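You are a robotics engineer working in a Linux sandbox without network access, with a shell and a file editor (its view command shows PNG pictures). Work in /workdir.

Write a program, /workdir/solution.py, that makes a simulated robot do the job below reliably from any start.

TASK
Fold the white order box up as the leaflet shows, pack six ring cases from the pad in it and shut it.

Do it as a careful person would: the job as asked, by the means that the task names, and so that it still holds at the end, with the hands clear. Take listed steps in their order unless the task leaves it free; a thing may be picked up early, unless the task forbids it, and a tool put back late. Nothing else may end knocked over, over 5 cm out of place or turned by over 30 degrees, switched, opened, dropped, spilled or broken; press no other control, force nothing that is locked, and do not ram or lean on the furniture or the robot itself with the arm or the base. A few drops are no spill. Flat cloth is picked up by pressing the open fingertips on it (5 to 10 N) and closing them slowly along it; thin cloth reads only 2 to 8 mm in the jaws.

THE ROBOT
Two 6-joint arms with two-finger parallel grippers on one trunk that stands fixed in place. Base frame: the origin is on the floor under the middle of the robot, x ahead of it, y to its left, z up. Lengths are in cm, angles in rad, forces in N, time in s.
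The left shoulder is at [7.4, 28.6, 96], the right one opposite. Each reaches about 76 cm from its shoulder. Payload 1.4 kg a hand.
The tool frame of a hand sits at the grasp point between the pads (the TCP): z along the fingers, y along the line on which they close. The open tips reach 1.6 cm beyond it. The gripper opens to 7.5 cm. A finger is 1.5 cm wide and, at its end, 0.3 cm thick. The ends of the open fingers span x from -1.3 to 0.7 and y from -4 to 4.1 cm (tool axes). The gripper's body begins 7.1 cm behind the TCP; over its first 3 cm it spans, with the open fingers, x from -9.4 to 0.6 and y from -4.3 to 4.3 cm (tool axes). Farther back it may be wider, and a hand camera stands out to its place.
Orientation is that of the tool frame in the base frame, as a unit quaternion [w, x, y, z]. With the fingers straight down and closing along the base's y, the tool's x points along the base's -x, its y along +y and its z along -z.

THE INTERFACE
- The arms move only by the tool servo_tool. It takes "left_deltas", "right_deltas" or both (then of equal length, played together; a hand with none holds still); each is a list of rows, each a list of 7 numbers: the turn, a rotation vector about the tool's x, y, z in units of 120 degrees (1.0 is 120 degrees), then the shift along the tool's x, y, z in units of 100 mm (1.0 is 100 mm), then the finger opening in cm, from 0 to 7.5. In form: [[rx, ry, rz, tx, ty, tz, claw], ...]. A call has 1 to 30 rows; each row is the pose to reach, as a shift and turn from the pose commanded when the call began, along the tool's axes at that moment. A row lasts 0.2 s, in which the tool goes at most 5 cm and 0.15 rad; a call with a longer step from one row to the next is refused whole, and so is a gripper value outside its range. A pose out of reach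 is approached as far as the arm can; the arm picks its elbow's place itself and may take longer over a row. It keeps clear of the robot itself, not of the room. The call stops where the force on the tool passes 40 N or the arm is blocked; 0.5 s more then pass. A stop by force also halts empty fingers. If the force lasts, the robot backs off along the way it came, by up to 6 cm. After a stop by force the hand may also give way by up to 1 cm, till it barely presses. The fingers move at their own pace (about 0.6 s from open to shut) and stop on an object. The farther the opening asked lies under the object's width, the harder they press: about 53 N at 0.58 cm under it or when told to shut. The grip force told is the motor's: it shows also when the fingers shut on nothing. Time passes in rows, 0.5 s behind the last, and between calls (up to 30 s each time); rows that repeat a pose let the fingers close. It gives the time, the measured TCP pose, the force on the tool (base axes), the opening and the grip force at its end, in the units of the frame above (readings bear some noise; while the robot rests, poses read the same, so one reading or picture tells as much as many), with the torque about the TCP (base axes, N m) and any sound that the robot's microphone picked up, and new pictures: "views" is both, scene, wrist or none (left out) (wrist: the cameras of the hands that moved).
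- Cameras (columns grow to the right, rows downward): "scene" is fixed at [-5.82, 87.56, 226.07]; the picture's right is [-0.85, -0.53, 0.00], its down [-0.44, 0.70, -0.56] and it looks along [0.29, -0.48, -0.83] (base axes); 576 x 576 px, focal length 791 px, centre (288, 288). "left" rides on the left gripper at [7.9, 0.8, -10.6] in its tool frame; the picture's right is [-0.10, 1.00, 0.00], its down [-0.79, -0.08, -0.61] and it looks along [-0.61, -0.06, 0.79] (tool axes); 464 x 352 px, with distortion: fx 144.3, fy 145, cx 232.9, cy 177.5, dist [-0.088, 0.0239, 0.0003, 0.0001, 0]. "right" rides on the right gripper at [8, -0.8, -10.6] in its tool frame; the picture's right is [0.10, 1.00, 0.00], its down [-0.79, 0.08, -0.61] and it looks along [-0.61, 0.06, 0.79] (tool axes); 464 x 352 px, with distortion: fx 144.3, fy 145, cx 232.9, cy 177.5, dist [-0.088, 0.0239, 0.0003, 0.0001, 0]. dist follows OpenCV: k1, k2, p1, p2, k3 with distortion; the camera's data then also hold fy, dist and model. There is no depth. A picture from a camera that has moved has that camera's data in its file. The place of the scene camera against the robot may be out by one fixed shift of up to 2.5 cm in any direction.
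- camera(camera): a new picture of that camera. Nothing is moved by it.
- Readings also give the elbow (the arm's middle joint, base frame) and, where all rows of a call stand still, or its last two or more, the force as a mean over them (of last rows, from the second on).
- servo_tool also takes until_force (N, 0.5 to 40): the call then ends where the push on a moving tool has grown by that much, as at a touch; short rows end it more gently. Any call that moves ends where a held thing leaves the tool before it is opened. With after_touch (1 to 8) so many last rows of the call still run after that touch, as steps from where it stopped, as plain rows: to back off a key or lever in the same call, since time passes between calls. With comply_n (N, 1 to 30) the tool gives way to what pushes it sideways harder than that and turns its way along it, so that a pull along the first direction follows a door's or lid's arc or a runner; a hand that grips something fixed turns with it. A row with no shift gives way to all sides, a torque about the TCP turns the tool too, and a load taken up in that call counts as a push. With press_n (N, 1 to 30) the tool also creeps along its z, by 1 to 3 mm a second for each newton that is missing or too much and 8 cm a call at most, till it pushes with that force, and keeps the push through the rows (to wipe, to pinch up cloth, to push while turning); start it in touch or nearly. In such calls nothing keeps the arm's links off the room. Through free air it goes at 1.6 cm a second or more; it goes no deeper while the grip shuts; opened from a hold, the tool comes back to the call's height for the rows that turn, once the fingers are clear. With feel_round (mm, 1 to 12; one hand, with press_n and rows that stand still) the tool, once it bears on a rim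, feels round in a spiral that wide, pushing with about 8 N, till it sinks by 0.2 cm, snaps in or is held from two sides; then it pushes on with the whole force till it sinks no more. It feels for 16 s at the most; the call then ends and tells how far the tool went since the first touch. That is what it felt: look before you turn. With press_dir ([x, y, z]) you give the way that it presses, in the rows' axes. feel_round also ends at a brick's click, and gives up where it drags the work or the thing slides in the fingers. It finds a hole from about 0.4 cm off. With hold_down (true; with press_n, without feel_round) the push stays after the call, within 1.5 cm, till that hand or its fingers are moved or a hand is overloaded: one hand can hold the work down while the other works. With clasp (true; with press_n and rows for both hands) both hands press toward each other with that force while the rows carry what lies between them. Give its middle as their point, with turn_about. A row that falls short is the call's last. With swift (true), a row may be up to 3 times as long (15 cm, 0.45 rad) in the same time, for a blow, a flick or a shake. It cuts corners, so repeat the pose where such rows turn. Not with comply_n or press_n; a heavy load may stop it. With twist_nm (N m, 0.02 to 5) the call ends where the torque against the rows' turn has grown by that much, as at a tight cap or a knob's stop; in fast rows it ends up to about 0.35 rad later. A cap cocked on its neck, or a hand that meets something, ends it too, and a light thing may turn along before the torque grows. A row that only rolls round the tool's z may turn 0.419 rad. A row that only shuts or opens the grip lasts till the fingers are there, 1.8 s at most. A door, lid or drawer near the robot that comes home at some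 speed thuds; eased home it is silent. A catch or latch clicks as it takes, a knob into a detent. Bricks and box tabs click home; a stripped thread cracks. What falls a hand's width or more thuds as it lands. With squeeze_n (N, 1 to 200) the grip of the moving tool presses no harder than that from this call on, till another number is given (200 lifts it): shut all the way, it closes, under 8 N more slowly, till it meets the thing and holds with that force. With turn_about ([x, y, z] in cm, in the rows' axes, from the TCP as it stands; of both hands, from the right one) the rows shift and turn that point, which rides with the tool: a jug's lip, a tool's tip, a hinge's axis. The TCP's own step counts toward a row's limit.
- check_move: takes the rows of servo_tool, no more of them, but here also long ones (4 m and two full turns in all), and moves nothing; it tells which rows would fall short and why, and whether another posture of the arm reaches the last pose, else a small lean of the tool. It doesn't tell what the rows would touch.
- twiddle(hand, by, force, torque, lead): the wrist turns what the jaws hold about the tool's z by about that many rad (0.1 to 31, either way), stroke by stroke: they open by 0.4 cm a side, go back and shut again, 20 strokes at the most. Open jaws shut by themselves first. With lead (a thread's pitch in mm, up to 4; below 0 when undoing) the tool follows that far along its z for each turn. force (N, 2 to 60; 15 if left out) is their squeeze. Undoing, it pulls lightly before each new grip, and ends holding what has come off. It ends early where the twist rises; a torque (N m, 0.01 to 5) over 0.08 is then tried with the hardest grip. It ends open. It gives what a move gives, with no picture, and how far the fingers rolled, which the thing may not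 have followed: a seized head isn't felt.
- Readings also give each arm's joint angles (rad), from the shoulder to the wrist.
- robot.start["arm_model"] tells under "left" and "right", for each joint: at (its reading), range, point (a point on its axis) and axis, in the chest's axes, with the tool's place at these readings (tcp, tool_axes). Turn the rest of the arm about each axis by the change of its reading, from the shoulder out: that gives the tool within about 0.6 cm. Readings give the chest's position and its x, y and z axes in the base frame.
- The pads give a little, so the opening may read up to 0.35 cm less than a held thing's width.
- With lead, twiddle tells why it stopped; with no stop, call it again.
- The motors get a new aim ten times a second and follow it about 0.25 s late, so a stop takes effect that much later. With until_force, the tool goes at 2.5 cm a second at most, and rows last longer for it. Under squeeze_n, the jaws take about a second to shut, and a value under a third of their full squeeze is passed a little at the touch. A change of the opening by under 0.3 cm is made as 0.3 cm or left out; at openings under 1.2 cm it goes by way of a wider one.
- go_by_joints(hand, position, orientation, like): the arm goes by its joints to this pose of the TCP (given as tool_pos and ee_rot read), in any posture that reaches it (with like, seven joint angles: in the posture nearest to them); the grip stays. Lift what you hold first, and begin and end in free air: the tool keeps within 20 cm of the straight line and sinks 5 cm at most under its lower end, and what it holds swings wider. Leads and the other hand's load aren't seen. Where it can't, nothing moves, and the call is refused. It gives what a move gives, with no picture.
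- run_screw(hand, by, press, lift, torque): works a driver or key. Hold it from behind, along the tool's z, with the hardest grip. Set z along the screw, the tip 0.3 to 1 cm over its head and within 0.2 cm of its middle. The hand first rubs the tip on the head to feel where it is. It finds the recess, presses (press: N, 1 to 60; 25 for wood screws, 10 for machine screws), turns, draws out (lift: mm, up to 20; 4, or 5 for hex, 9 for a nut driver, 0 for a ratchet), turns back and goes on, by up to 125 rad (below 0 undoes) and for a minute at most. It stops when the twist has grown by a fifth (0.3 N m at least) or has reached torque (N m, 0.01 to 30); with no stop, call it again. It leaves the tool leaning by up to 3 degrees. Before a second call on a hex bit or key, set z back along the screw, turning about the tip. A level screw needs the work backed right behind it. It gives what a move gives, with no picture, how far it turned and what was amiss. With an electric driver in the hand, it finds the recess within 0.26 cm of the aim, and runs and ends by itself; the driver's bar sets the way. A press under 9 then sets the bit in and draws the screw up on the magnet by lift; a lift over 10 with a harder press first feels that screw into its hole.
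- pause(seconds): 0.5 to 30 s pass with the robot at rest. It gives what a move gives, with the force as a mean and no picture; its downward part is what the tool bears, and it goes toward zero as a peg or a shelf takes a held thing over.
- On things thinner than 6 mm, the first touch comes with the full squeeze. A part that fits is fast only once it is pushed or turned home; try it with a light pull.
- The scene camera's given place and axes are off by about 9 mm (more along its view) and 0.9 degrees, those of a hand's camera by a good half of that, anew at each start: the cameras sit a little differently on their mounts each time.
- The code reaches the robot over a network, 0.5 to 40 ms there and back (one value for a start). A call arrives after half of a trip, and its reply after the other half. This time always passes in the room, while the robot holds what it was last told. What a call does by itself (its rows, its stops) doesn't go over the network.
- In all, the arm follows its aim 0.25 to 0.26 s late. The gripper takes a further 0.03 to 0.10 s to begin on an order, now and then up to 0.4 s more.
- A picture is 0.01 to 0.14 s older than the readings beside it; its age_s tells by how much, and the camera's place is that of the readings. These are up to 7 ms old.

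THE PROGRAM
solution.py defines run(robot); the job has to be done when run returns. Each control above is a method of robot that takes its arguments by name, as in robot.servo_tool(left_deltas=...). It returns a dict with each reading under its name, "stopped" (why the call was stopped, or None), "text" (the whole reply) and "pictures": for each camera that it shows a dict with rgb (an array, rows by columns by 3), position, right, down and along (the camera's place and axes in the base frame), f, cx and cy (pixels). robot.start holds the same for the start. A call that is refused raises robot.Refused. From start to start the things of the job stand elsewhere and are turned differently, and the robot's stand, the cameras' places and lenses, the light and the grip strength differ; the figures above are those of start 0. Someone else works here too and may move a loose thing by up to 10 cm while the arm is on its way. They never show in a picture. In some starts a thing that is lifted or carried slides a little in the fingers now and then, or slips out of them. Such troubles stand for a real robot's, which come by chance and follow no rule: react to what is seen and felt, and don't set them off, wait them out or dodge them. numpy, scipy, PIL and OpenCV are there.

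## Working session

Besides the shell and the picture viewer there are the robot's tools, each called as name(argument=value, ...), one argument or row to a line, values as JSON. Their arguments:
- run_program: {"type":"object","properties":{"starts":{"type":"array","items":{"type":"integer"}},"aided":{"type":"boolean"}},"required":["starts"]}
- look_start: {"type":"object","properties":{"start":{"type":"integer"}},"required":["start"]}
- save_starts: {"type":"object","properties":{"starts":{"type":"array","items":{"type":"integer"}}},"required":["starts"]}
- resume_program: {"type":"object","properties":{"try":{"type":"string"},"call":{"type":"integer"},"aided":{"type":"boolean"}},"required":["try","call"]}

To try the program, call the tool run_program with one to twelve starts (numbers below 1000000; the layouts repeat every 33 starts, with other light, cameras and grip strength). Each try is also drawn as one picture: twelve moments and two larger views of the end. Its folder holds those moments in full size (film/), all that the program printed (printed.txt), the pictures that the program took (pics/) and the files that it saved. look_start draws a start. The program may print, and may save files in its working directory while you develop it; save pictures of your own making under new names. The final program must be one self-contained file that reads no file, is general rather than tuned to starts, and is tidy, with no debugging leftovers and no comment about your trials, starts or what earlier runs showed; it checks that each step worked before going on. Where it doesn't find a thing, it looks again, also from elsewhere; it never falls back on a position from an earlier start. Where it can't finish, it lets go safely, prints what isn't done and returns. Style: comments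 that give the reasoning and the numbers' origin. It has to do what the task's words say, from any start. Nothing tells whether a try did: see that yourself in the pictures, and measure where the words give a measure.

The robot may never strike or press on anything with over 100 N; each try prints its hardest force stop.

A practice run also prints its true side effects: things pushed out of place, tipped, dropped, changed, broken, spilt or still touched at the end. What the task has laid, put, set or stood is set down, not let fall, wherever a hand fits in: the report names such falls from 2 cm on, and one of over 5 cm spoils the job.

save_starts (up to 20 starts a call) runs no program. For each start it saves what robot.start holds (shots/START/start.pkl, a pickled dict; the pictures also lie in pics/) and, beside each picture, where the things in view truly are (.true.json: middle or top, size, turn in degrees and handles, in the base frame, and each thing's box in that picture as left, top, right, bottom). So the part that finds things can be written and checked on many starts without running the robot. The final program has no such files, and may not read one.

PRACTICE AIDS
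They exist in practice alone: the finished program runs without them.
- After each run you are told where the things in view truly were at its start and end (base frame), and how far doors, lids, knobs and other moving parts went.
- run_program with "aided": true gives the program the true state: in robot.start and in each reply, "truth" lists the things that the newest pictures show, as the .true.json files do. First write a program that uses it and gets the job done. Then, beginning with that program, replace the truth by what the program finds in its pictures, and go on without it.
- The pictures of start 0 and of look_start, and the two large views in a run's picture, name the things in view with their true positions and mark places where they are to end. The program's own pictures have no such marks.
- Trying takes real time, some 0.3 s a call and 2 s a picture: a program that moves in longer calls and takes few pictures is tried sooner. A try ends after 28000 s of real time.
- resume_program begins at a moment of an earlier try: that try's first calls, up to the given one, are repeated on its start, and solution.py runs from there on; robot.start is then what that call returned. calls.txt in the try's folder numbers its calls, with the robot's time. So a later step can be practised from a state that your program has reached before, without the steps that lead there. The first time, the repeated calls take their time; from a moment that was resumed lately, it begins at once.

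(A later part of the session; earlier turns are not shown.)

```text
truly, at the start (base frame, cm): white order box middle [49.3, 23.0, 75.1], turned 36.0 degrees; ring case middle [54.1, -6.8, 76.9], turned -11.0 degrees; white order box inside top [49.2, 23.1, 75.3], turned 36.0 degrees; ring case middle [41.9, -21.1, 76.9], turned -12.0 degrees; ring case middle [49.6, -23.2, 76.9], turned -19.0 degrees; ring case middle [51.8, -15.0, 76.9], turned -14.0 degrees; ring case middle [44.1, -12.9, 76.9], turned -10.0 degrees; ring case middle [46.3, -4.7, 76.9], turned -18.0 degrees; white order box left back ear middle [32.9, 24.2, 75.1], turned to 0.0 degrees (shut 90.0, open 0.0); white order box left side middle [39.1, 15.6, 75.1], turned to 0.0 degrees (shut 90.0, open 0.0); white order box left lid wing middle [27.6, 33.3, 75.1], turned to -0.0 degrees (shut 90.0, open 0.0); white order box left front ear middle [45.3, 6.9, 75.1], turned to 0.0 degrees (shut 90.0, open 0.0); white order box back wall middle [43.1, 31.6, 75.1], turned to -0.0 degrees (shut 90.0, open 0.0); pink mould half middle [47.5, -35.0, 75.8], turned -84.0 degrees; spacer middle [47.2, -64.5, 76.7], turned -90.0 degrees; white order box lid middle [37.2, 39.8, 75.1], turned to -0.0 degrees (shut 90.0, open 0.0)
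truly, at the end (base frame, cm): white order box middle [41.9, 10.2, 75.1], turned 0.0 degrees; ring case middle [47.4, 12.2, 76.6], turned 90.0 degrees; white order box inside top [41.9, 10.4, 75.3], turned 0.0 degrees; ring case middle [41.6, 12.8, 76.6], turned 89.0 degrees; ring case middle [35.9, 12.7, 76.6], turned 90.0 degrees; ring case middle [47.2, 7.2, 76.6], turned 89.0 degrees; ring case middle [41.5, 7.2, 76.6], turned 89.0 degrees; ring case middle [36.1, 7.1, 76.6], turned 89.0 degrees; pink mould half middle [47.5, -35.0, 75.8], turned -84.0 degrees; white order box left back ear middle [34.5, 18.1, 77.6], turned to 89.6 degrees (shut 90.0, open 0.0); white order box back wall middle [41.9, 18.4, 77.6], turned to 89.6 degrees (shut 90.0, open 0.0); white order box right back ear middle [49.3, 18.0, 77.6], turned to 91.5 degrees (shut 90.0, open 0.0); white order box left lid wing middle [32.2, 10.5, 77.8], turned to 89.8 degrees (shut 90.0, open 0.0); mould clamp middle [55.5, -50.0, 78.8], turned -90.0 degrees; white order box lid middle [41.9, 10.8, 79.7], turned to 92.9 degrees (shut 90.0, open 0.0); white order box left side middle [31.7, 10.2, 77.6], turned to 89.5 degrees (shut 90.0, open 0.0)
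truly, parts that move: white order box left back ear turns from 90 (shut) to 0 (open) degrees: 0 at the start, -20.4 to 172 on the way, 89.6 at the end; white order box left side turns from 90 (shut) to 0 (open) degrees: 0 at the start, 0 to 145.2 on the way, 89.5 at the end; white order box left lid wing turns from 90 (shut) to 0 (open) degrees: -0 at the start, -0 to 155.1 on the way, 89.8 at the end; white order box left front ear turns from 90 (shut) to 0 (open) degrees: 0 at the start, -20.1 to 172 on the way, 89.6 at the end; white order box back wall turns from 90 (shut) to 0 (open) degrees: -0 at the start, -1.1 to 90.7 on the way, 89.6 at the end; white order box lid turns from 90 (shut) to 0 (open) degrees: -0 at the start, -0.9 to 92.9 on the way, 92.9 at the end; white order box lid flap turns from 90 (shut) to 0 (open) degrees: 0 at the start, 0 to 128.5 on the way, 87.2 at the end; white order box right lid wing turns from 90 (shut) to 0 (open) degrees: 0 at the start, 0 to 144.7 on the way, 88.6 at the end

start 113: the program ran to its end; ended at 1231 s after 837 calls; force stops 1, the hardest at 40 N; side effects: none; picture: runs/098_start113/film.png
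truly, at the start (base frame, cm): white order box middle [47.5, 34.2, 75.1], turned -14.0 degrees; ring case middle [53.7, -14.9, 76.9], turned 54.0 degrees; white order box inside top [47.6, 34.4, 75.3], turned -14.0 degrees; ring case middle [52.1, -3.3, 76.9], turned 52.0 degrees; ring case middle [40.4, -4.2, 76.9], turned 48.0 degrees; ring case middle [58.7, -8.6, 76.9], turned 47.0 degrees; ring case middle [47.1, -9.5, 76.9], turned 56.0 degrees; ring case middle [45.5, 2.0, 76.9], turned 55.0 degrees; pink mould half middle [42.5, -35.0, 75.8], turned -84.0 degrees; white order box left front ear middle [32.7, 26.9, 75.1], turned to -0.0 degrees (shut 90.0, open 0.0); white order box inner wall middle [43.6, 18.6, 75.1], turned to -0.0 degrees (shut 90.0, open 0.0); white order box wall top middle [44.3, 21.2, 75.1], turned to -0.0 degrees (shut 90.0, open 0.0); white order box front wall middle [44.9, 23.9, 75.1], turned to -0.0 degrees (shut 90.0, open 0.0); mould clamp middle [50.5, -50.0, 78.8], turned -90.0 degrees; white order box left side middle [35.3, 37.3, 75.1], turned to 0.0 degrees (shut 90.0, open 0.0); spacer middle [42.2, -64.5, 76.7], turned -90.0 degrees
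truly, at the end (base frame, cm): white order box middle [38.4, 16.0, 75.1], turned -1.0 degrees; ring case middle [44.3, 17.4, 76.6], turned 89.0 degrees; white order box inside top [38.4, 16.2, 75.3], turned -1.0 degrees; ring case middle [38.5, 18.4, 76.6], turned 89.0 degrees; ring case middle [33.0, 18.2, 76.6], turned 89.0 degrees; ring case middle [44.0, 13.1, 76.6], turned 88.0 degrees; ring case middle [38.4, 13.3, 76.6], turned 88.0 degrees; ring case middle [32.9, 13.0, 76.6], turned 88.0 degrees; pink mould half middle [42.5, -35.0, 75.8], turned -84.0 degrees; white order box left back ear middle [31.2, 23.9, 77.6], turned to 92.4 degrees (shut 90.0, open 0.0); white order box back wall middle [38.6, 24.3, 77.6], turned to 87.8 degrees (shut 90.0, open 0.0); white order box lid middle [38.4, 16.7, 79.9], turned to 93.0 degrees (shut 90.0, open 0.0); white order box right back ear middle [46.0, 23.6, 77.6], turned to 92.5 degrees (shut 90.0, open 0.0); white order box left lid wing middle [28.7, 16.6, 78.0], turned to 87.8 degrees (shut 90.0, open 0.0); white order box left side middle [28.3, 16.2, 77.6], turned to 89.7 degrees (shut 90.0, open 0.0); mould clamp middle [50.5, -50.0, 78.8], turned -90.0 degrees
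truly, parts that move: white order box left front ear turns from 90 (shut) to 0 (open) degrees: -0 at the start, -26.2 to 166.2 on the way, 89.6 at the end; white order box inner wall turns from 90 (shut) to 0 (open) degrees: -0 at the start, -0.1 to 129.8 on the way, 100 at the end; white order box wall top turns from 90 (shut) to 0 (open) degrees: -0 at the start, -0.4 to 80.6 on the way, 79 at the end; white order box front wall turns from 90 (shut) to 0 (open) degrees: -0 at the start, -0.9 to 90.6 on the way, 89.5 at the end; white order box left side turns from 90 (shut) to 0 (open) degrees: 0 at the start, 0 to 147.7 on the way, 89.7 at the end; white order box left back ear turns from 90 (shut) to 0 (open) degrees: 0 at the start, -26.5 to 172 on the way, 92.4 at the end; white order box back wall turns from 90 (shut) to 0 (open) degrees: -0 at the start, -0.8 to 91 on the way, 87.8 at the end; white order box left lid wing turns from 90 (shut) to 0 (open) degrees: 0 at the start, 0 to 148.9 on the way, 87.8 at the end

start 116: the program ran to its end; ended at 1197 s after 775 calls; force stops 0; side effects: none; picture: runs/098_start116/film.png
truly, at the start (base frame, cm): white order box middle [51.0, 13.5, 75.1], turned -172.0 degrees; ring case middle [52.0, -37.6, 76.9], turned -94.0 degrees; white order box inside top [51.0, 13.3, 75.3], turned -172.0 degrees; ring case middle [52.7, -29.7, 76.9], turned -90.0 degrees; ring case middle [60.5, -38.3, 76.9], turned -91.0 degrees; ring case middle [43.6, -37.0, 76.9], turned -99.0 degrees; ring case middle [44.2, -29.0, 76.9], turned -92.0 degrees; ring case middle [61.1, -30.3, 76.9], turned -98.0 degrees; white order box right back ear middle [39.9, 1.3, 75.1], turned to 0.0 degrees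 (shut 90.0, open 0.0); white order box right side middle [38.5, 11.8, 75.1], turned to 0.0 degrees (shut 90.0, open 0.0); pink mould half middle [42.5, -50.0, 75.8], turned -84.0 degrees; white order box right lid wing middle [42.3, -8.9, 75.1], turned to 0.0 degrees (shut 90.0, open 0.0); white order box right front ear middle [37.0, 22.4, 75.1], turned to -0.0 degrees (shut 90.0, open 0.0); white order box back wall middle [52.4, 3.0, 75.1], turned to -0.0 degrees (shut 90.0, open 0.0); white order box lid middle [53.7, -7.1, 75.1], turned to -0.0 degrees (shut 90.0, open 0.0); white order box front wall middle [49.5, 24.0, 75.1], turned to -0.0 degrees (shut 90.0, open 0.0)
truly, at the end (base frame, cm): white order box middle [39.5, 3.5, 75.1], turned 0.0 degrees; ring case middle [45.1, 6.6, 76.6], turned -89.0 degrees; white order box inside top [39.5, 3.7, 75.3], turned 0.0 degrees; ring case middle [39.5, 6.7, 76.6], turned -89.0 degrees; ring case middle [34.0, 6.7, 76.6], turned -89.0 degrees; ring case middle [45.0, 0.6, 76.6], turned -90.0 degrees; ring case middle [39.5, 0.7, 76.6], turned -89.0 degrees; ring case middle [34.1, 0.6, 76.6], turned -89.0 degrees; pink mould half middle [42.5, -50.0, 75.8], turned -84.0 degrees; pad middle [52.4, -33.7, 75.3], turned -95.0 degrees; white order box left back ear middle [32.0, 11.1, 77.6], turned to 94.9 degrees (shut 90.0, open 0.0); perforated flask middle [55.5, 57.0, 82.5], turned -90.0 degrees; white order box back wall middle [39.4, 11.7, 77.6], turned to 88.2 degrees (shut 90.0, open 0.0); yellow mould half middle [55.5, -50.0, 75.8], turned -95.0 degrees; white order box right back ear middle [46.9, 11.2, 77.6], turned to 94.2 degrees (shut 90.0, open 0.0); white order box wall top middle [39.5, -4.3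, 80.1], turned to 79.0 degrees (shut 90.0, open 0.0)
truly, parts that move: white order box right back ear turns from 90 (shut) to 0 (open) degrees: 0 at the start, -24.3 to 172 on the way, 94.2 at the end; white order box right side turns from 90 (shut) to 0 (open) degrees: 0 at the start, 0 to 146.7 on the way, 88.7 at the end; white order box right lid wing turns from 90 (shut) to 0 (open) degrees: 0 at the start, 0 to 133.4 on the way, 89 at the end; white order box right front ear turns from 90 (shut) to 0 (open) degrees: -0 at the start, -24 to 164.9 on the way, 89.6 at the end; white order box back wall turns from 90 (shut) to 0 (open) degrees: -0 at the start, -1.1 to 90.8 on the way, 88.2 at the end; white order box lid turns from 90 (shut) to 0 (open) degrees: -0 at the start, -1 to 93.7 on the way, 93.7 at the end; white order box front wall turns from 90 (shut) to 0 (open) degrees: -0 at the start, -0.8 to 90.6 on the way, 89.5 at the end; white order box inner wall turns from 90 (shut) to 0 (open) degrees: -0 at the start, -0 to 123.6 on the way, 100 at the end
```

```bash
cd /workdir && ls && cp -r src src_099 && wc -l src/*.py && cat mk.sh exp40.py lg.sh
```

```text
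__pycache__
coll.py
data.py
dev.py
ed.py
exp17.py
exp18.py
exp19.py
exp20.py
exp21.py
exp22.py
exp23.py
exp24.py
exp25.py
exp26.py
exp27.py
exp28.py
exp29.py
exp30.py
exp31.py
exp32.py
exp33.py
exp34.py
exp35.py
exp40.py
exp41.py
exp42.py
exp43.py
exp44.py
lg.sh
lib.py
mk.sh
mock.py
mock2.py
old
pics
runs
sheet.py
shots
solution.py
src
src_083
src_085
src_087
src_090
src_096
src_098
start0
t20.py
t21.py
t22.py
t23.py
t3.py
t30.py
t31.py
t40.py
t41.py
t42.py
t43.py
t44.py
t45.py
t50.py
t51.py
t52.py
t53.py
t54.py
t55.py
t56.py
t57.py
t58.py
t60.py
t61.py
t62.py
t63.py
t64.py
t65.py
t66.py
t67.py
t68.py
t69.py
t70.py
t71.py
t72.py
t73.py
t74.py
t75.py
t76.py
t77.py
t78.py
t79.py
t80.py
t81.py
t82.py
t83.py
t84.py
t85.py
t86.py
tmp
tools.py
vis.py
xlib.py
   332 src/a_core.py
   102 src/b_model.py
   142 src/c_vis.py
    99 src/c_wfind.py
   293 src/c_wtrack.py
   137 src/c_xsurvey.py
   225 src/d_crease.py
   181 src/f_tray.py
   162 src/g_lid.py
    61 src/h_pack.py
   412 src/j_job.py
  2146 total
#!/bin/bash
# dev build: library + dev hooks + experiment
cat src/[a-y]_*.py dev.py $1 > solution.py; python3 -m py_compile solution.py


def run(robot):
    DEV['limit'] = 2000; DEV['trace'] = {'shut_lid': 12}
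    try: main(Spy(robot))
    except SystemError as e: print(e)
#!/bin/bash
# lg.sh run start from to
grep -v resync runs/$1_start$2/log.txt | sed 's/^ *//; s/the force on the tool passed.*/FORCE/; s/; the commanded.*//; s/stopped in //; s/ (left hand)/L/; s/ (right hand)/R/; s/the held thing left the tool/SLID/; s/the arm was blocked.*/BLOCKED/; s/ !wt=90([0-9]*)//' | sed -n "$3,$4p" | cut -c1-${5:-130}
```

```bash
cd /workdir && cat src/j_job.py
```

```text
# ----------------------------------------------------------------------------------------------- job

class Job:
    """The steps of the leaflet, each checked in pictures and repeated where it has not worked."""

    def __init__(self, rig):
        self.rig, self.left, self.right = rig, rig.left, rig.right
        self.box = self.pad = self.farthest = None
        self.home = 14                          # the y at which the box suits both arms best
        self.loose = SIDES + STRIP[1:]          # the creases that are being worked on
        self.seen = False                       # whether the box was looked at since it was last touched
        self.locked = False                     # whether the front wall is home
        self.packed = 0                         # how many cases have been set down in it
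        self.unsuited = {}                      # for each step, the places where it was out of reach after all

    # ---- looking

    def fit(self, views, loose):
        """The box as some views show it, and the share of its edges that they confirm.

        At the right place that is 0.35 to 0.75, by the light and the camera. At a wrong one it stays under 0.35.
        """
        clues, boxes = [Clues(view, self.farthest) for view in views], []
        for reach, swing in ((4, 12), (13, 30)):
            boxes += [follow(self.box, clues, loose, reach, swing)]
            if 'front wall' in loose and self.rig.clicks:
                boxes += [follow(self.box.folded(LOCKED), clues, BACK_EARS, reach, swing)]
            box = max(boxes, key=lambda box: sum(clue.score(box, PANELS) for clue in clues))
            share, count = agreement(box, clues)
            report('fit', self.box, box, loose, share, count)
            if share > 0.4 and count > 40 * len(views):
                break
        return box, share * (count > 40 * len(views))

    def look(self, arm=None):
        """Find the box and the angles of its loose creases. What is doubtful or unexpected has to be seen twice."""
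        if self.seen:
            return self.box.angles
        if not arm:
            arm = self.left
            self.rig.park(self.right)
        views, earlier = [], None
        for pair in islice(outlooks(self.rig, arm, self.box, self.loose), 6):
            for waypoint in pair:
                self.rig.travel(arm, waypoint)
                views += [self.rig.view(arm)]
            keep('look', views[-2:], self.box)
            box, share = self.fit(views[-2:], self.loose)
            if share > 0.4 and apart(box, self.box) < 3.5 and all(abs(box.angles[n] - self.box.angles[n]) < 35 for n in PANELS):
                self.box, self.seen = box, True
            elif share > 0.3 and earlier and apart(box, earlier) < 1.5:
                self.box = self.box.moved(box.x, box.y, box.yaw)
                self.box, self.seen = self.fit(views[-4:], self.loose)[0], True
            if self.seen:
                return self.box.angles
            earlier = box if share > 0.3 else None
        raise Trouble('the box is not to be seen')

    def look_for_pad(self):
        """Find the pad's outline, which the box has to keep off."""
        views = []
        for y in (-12, -27, -42, 3, 18):
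            views += [overview(self.rig, self.right, np.array([max(38, self.rig.edge + 11), y, TABLE + 19]))]
            self.pad = find_pad(views, self.rig.edge)
            if len(views) > 1 and self.pad is not None:
                log('pad', self.pad.round(1).tolist())
                return self.rig.park(self.right)
        raise Trouble('the pad is not to be seen')

    # ---- making room

    def room(self, box):
        """How far the box could move toward the pad, and how far away from the robot."""
        points = box.rim()
        rim = np.concatenate([np.linspace(a, b, 25) for a, b in zip(self.pad, np.roll(self.pad, 1, 0))])
        low = points[points[:, 2] < TABLE + 3.6, None, :2] - rim              # lower than the cases' tops
        # Behind the box stands its leaflet. The table is taken to be free only as far as the blank lay, or 57 cm.
        return np.min(low[..., 1], where=abs(low[..., 0]) < 2, initial=99), self.farthest - points[:, 0].max()

    def suits(self, box, steps, margin):
        to_pad, to_leaflet = self.room(box)
        if to_pad < self.pad_room - 1.5 * (1 - margin) or to_leaflet < 1.5 * (margin - 1) or box.x < self.rig.edge + 6:
            return False
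        if min(box.y - self.home, to_pad - self.pad_room) > 4:        # other things stand at the table's left end
            return False
        try:
            for step in steps:
                step(Rehearsal(self.rig, margin), box.folded({}))
        except OutOfReach:
            return False
        return True

    @property
    def pad_room(self):
        return 1.6 if self.locked else 4     # until the front is locked a hand works in front of it

    def best_place(self, steps, unsuited, margins):
        """The place nearest to the usual one at which the steps can be done."""
        usual, places = max(41, self.rig.edge + 9.5), []
        for x, yaw in product(usual + np.arange(-6, 9.1, 1.5), range(-32, 33, 8)):
            least = self.home - self.room(self.box.moved(x, self.home, yaw))[0] + self.pad_room + 0.01
            places += [self.box.moved(x, y, yaw) for y in {max(y, least) for y in (self.home - 6, self.home)}]
        places = [box for box in places if all(apart(box, other) > 2.5 for other in unsuited)]
        places.sort(key=lambda box: abs(box.x - usual) + 0.4 * abs(box.y - self.home) + 0.15 * abs(box.yaw))
        return need(next((box for margin in margins for box in places if self.suits(box, steps, margin)), None), 'every place for the box')

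    def slide_to(self, goal):
        """Slide the box to a place, or a part of the way."""
        box = self.box
        if box.yaw - goal.yaw > 70:             # a half turn goes by stages, with the lid passing on the robot's side
            goal = box.moved(self.rig.edge + 16, max(box.y, self.home), box.yaw - 60)
        path = []
        for place in np.linspace([box.x, box.y, box.yaw], [goal.x, goal.y, goal.yaw], 3 + int(apart(box, goal)))[1:]:
            path += [box.moved(*place)]
            path[-1].y += np.clip(1 - self.room(path[-1])[0], 0, len(path))
        handles = sorted(SIDES, key=lambda name: -box.angles[name])
        for step in [partial(carry, path=path)] + [partial(lift, name=name) for name in handles if box.angles[name] < 12] + [
                partial(carry, path=path[:len(path) // 2])]:
            try:
                return step(self.rig, box)
            except OutOfReach:
                self.rig.park(self.left)
        raise Trouble('the box cannot be moved')

    def place(self, *steps, unsuited=(), margins=(1, 0.3)):
        """Bring the box to where these steps can be done, unless it is there."""
        for _ in range(10):
            self.rig.park(self.right, self.left)
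            if all(apart(self.box, other) > 1.2 for other in unsuited) and self.suits(self.box, steps, 0):
                return
            goal = self.best_place(steps, unsuited, margins)
            log('place', self.box.x, self.box.y, self.box.yaw, '->', goal.x, goal.y, goal.yaw)
            self.look()
            self.slide_to(goal)
            self.seen = False
            self.look()
        raise Trouble('the box could not be put in a place to work at')

    def place_for_folding(self, names, *steps):
        """The less the hand can lean over a panel, the more it drags the box instead of folding the panel."""
        for lean in (43, 40, 37):
            with suppress(OutOfReach):
                return self.place(*[partial(overbend, name=name, least_lean=lean) for name in names], *steps, margins=[1])
        self.place(*[partial(overbend, name=name) for name in names], *steps)

    def attempt(self, step, **options):
        """Do a step. If it turns out to be out of reach, move the box instead."""
        self.seen = False
        try:
            step(self.rig, self.box, **options)
            return True
        except OutOfReach as why:
            log('  cannot', step.__name__, why, DEV.get('short'))
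            unsuited = self.unsuited.setdefault((step, str(options)), [])
            unsuited += [self.box.folded({})]
            self.place(partial(step, **options), unsuited=unsuited)
            return False

    # ---- the leaflet's steps

    def start_panel(self, name, goal):
        """Get a flat panel off the table, up to an angle of `goal`."""
        for _ in range(10):
            angle = self.look()[name]
            if angle > goal:
                return
            self.attempt(stand if angle > 9 else roll_onto if name in WINGS else lift, name=name)
        raise Trouble(f'the {name} does not come off the table')

    def fold_square(self, name, goal):
        """Fold a panel until it rests about square."""
        for _ in range(8):
            self.start_panel(name, 15)
            if self.box.angles[name] > goal:
                return
            self.place_for_folding([name])
            goal -= self.attempt(overbend, name=name)             # further tries gain less and less
        raise Trouble(f'the {name} does not stay up')

    def raise_sides(self):
        self.place_for_folding(SIDES, partial(lift, name='inner wall'))
        for name in sorted(SIDES, key=lambda name: -self.box.angles[name]):
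            self.loose += [ear for ear in FRONT_EARS + BACK_EARS if PANELS[ear][0] == name and ear not in self.loose]
            self.fold_square(name, 86)

    def set_ears(self, names, goal):
        for slack in (0, 0, 0, 2, 4, 6, 8, 10):
            angles = self.look()
            open_ones = [name for name in names if angles[name] < goal - slack]
            if not open_ones:
                return
            self.attempt(fold_ears, names=open_ones)
        raise Trouble('the ears do not stay folded in')

    def turn_ears_in(self):
        self.start_panel('inner wall', 10)      # the ears would be in the way of that later
        self.set_ears(BACK_EARS, 86)
        self.set_ears(FRONT_EARS, 76)

    def close_front(self):
        """Roll the front strip over the ears. The sides have to stand square, or the ears' tops wedge in the fold."""
        self.loose = SIDES + FRONT_EARS + BACK_EARS + STRIP
        upright = dict.fromkeys(SIDES, 84)
        for _ in range(16):
            angles = self.look()
            leaning = [name for name in SIDES if angles[name] < upright[name]]
            if angles['front wall'] > 75:       # unless it is locked, it springs back to about 50
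                self.box, self.locked = self.box.folded(LOCKED), True
                return
            if min(angles[name] for name in FRONT_EARS) < 65:
                self.set_ears(FRONT_EARS, 74)
            elif leaning:                       # folding an ear pulls its side wall outward
                for name in leaning:
                    upright[name] -= 3 * self.attempt(stand, name=name)
            elif sum(angles[name] for name in STRIP) < 9:
                self.attempt(lift, name='inner wall')
            else:
                self.attempt(raise_front if angles['front wall'] < 32 else lock_front)
        raise Trouble('the front wall does not lock')

    def fold_flap(self):
        """The flap has to rest near 70 degrees. Flatter, it cannot be tucked in. Squarer, it does not keep the lid shut."""
        self.start_panel('lid flap', 30)
        lean = 40
        for goal in (64, 64, 62, 60, 55):
            if self.attempt(bend_flap, lean=lean):
                if self.look()['lid flap'] > goal:
                    return
                lean += min(12, 1.5 * (69 - self.box.angles['lid flap']))
        raise Trouble('the lid flap does not stay up')

    def crease_lid(self):
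        """Crease the flap and the wings while the table backs the lid. A wing under 85 degrees lands on the side wall."""
        self.loose, self.seen, self.home = BACK_EARS + WINGS + ['lid flap'], False, 11
        at_the_flap = partial(lift, name='lid flap'), partial(bend_flap, lean=44)
        try:
            self.place_for_folding(WINGS, *at_the_flap, *[partial(roll_onto, name=name) for name in WINGS])
        except OutOfReach:
            self.place(*at_the_flap)
        self.fold_flap()
        for name in WINGS:
            self.start_panel(name, 9)
        for name in WINGS:
            self.fold_square(name, 87)

    def raise_lid(self):
        def all_at_the_lid(rig, box):
            packing_plan(rig, box.moved(box.x + 0.5, box.y + 0.7, box.yaw))     # the box creeps a little
            for step in (start_lid, raise_back, packing_plan, shut_lid):
                step(rig, box)

        self.home = 4
        for goal in (84, 90, 93):
            self.set_ears(BACK_EARS, goal)      # the back wall would jam on them
            self.place(all_at_the_lid)
            for _ in range(4):
                angles = self.look()
                if angles['back wall'] + angles['lid'] < 2.5:
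                    if self.attempt(start_lid):
                        self.loose = BACK_EARS + COVER
                elif self.attempt(raise_back):
                    break
            if self.look(self.right)['back wall'] > 25:
                return
        raise Trouble('the back wall does not stay up')

    # ---- packing and shutting

    def cases_in(self, view):
        """The ring cases that a view shows in the box and those outside it, each as centre and yaw."""
        inside, outside = [], []
        for centre, yaw, score in find_cases(view):
            X, Y, _ = self.box.local(centre)
            off_pad = -cv2.pointPolygonTest(self.pad, centre[:2].tolist(), True)
            if abs(X) < SIDE_X and abs(Y) < BACK_Y:
                inside += [(centre, yaw)]
            elif off_pad < 1 or score > 0.6 and (off_pad < 12 or np.hypot(X, Y) < 25):        # other things are blue, too
                outside += [(centre, yaw)]
        return inside, outside

    def next_case(self):
        """The case outside the box that is nearest to the arm, so that the hand's camera passes over none."""
        middle = np.r_[self.pad.mean(0), TABLE + 17]
        for point in (middle - [7, 0, 0], middle + [-12, 10, 0], middle + [2, -6, 0], self.box.at(-8, -14, 19), self.box.at(8, -12, 19)):
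            cases = self.cases_in(overview(self.rig, self.right, point))[1]
            if cases:
                return min(cases, key=lambda case: np.linalg.norm(case[0] - self.right.root))

    def pack_one(self, centre, yaw, index):
        """Try to bring a case to the place with this index. True if it was held until it stood there."""
        rig, arm = self.rig, self.right
        for _ in range(3):                      # look again from close by, in case it has been moved
            heading, slant, there = choose_grip(arm, centre, yaw, packing_plan(rig, self.box)[index][2])
            rig.travel(arm, case_grip(arm, centre, heading, slant, OPEN, 7))
            cases = self.cases_in(rig.view(arm))[1]
            if not cases:
                return False
            before, (centre, yaw) = centre, min(cases, key=lambda case: np.linalg.norm(case[0] - centre))
            if np.linalg.norm(centre - before) < 2:
                break
        heading, slant, there = choose_grip(arm, centre, yaw, packing_plan(rig, self.box)[index][2])
        report('case', centre, yaw, heading, slant, there)
        if not pick_case(rig, centre, heading, slant):
            return False
        try:
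            return self.bring_case(index, there)
        except Trouble:                         # back onto the pad with it
            rig.travel(arm, case_grip(arm, centre, heading, slant, CASE - 0.4, 5.5), 3)
            set_case(rig, centre, heading, slant)
            raise

    def bring_case(self, index, slant):
        """Carry the held case over its place, check that the box is still there and set the case down."""
        rig, arm = self.rig, self.right
        for rise in (6.2, 7, 6.2):
            place, heading, _ = packing_plan(rig, self.box)[index]
            rig.travel(arm, case_grip(arm, place, heading, slant, CASE - 0.4, rise), 3)       # the arm sags as it swings
            if not holds_case(arm):
                return False
            before, view = self.box, rig.view(arm)
            keep('over', [view], self.box)
            box, share = self.fit([view], [])
            if share > 0.3 and apart(box, before) < 1:          # two views found it better than this one can
                break
            self.box = box if share > 0.4 else before
        set_case(rig, *packing_plan(rig, self.box)[index][:2], slant)
        return True

    def count_cases(self):
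        """The centres of the cases in the box."""
        self.seen = False
        self.look(self.right)
        views = [overview(self.rig, self.right, self.box.at(X, -1, 17)) for X in (7, 1)]
        keep('count', views, self.box)
        centres = []
        for centre, _ in sum((self.cases_in(view)[0] for view in views), []):
            if all(np.linalg.norm(centre - other) > 3 for other in centres):
                centres += [centre]
        return centres

    def free_places(self, centres):
        return [i for i, (place, *_) in enumerate(packing_plan(self.rig, self.box))
                if all(abs(self.box.axes.T @ (centre - place)).max() > 4.3 for centre in centres)]

    def pack(self):
        self.loose = COVER
        if not self.suits(self.box, [packing_plan], 0):
            self.place(packing_plan, shut_lid)
        free = self.free_places(self.count_cases() if self.packed else [])
        for _ in range(14):
            case = self.next_case()
            if case and free and self.pack_one(*case, free[0]):
                free, self.packed = free[1:], self.packed + 1
                if free:
                    continue
            centres = self.count_cases()        # one may have slipped from the fingers into the box
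            log('count', [self.box.local(centre)[:2].round(1).tolist() for centre in centres])
            if len(centres) >= 6 or self.packed >= 6 and not case:
                return
            free = self.free_places(centres)
        raise Trouble('not all six ring cases are in the box')

    def shut(self):
        for _ in range(4):
            self.rig.park(self.right)
            shut_lid(self.rig, self.box)
            self.seen = False
            angles = self.look(self.right)
            if min(angles['back wall'], angles['lid']) > 80:
                return
        raise Trouble('the lid does not stay shut')

    def prepare(self):
        self.box = survey(self.rig)
        self.look_for_pad()
        self.farthest = 0
        self.farthest = max(57, self.rig.edge + 31, -self.room(self.box)[1])

    def withdraw(self):
        for arm in (self.right, self.left):
            try:
                self.rig.park(arm)
            except (Trouble, self.rig.robot.Refused) as trouble:
                print(f'The {arm.name} hand is not parked: {trouble}.')


def apart(a, b):
    """How far, roughly, the walls of one box are from those of another."""
    return np.hypot(a.x - b.x, a.y - b.y) + abs(a.yaw - b.yaw) / 4


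def main(robot):
    job = Job(Rig(robot))
    stages = [('finding the things', job.prepare), ('raising the sides', job.raise_sides), ('turning the ears in', job.turn_ears_in),
              ('locking the front wall', job.close_front), ('creasing the lid', job.crease_lid),
              ('raising the back wall', job.raise_lid), ('packing', job.pack), ('shutting the lid', job.shut)]
    setbacks = 0
    while stages and setbacks < 3:              # a stage begins from what it sees, so it can be begun anew
        try:
            stages[0][1]()
            log('DONE', stages[0][0], stamp())
            stages.pop(0)
        except (Trouble, robot.Refused) as trouble:
            print(f'Setback in {stages[0][0]}: {trouble}.')
            log('SETBACK', trouble, DEV.get('short'))
            setbacks, job.seen = setbacks + 1, False
            job.withdraw()
    job.withdraw()
    if stages:
        print(f'Not done: {", ".join(name for name, _ in stages)}.')
```

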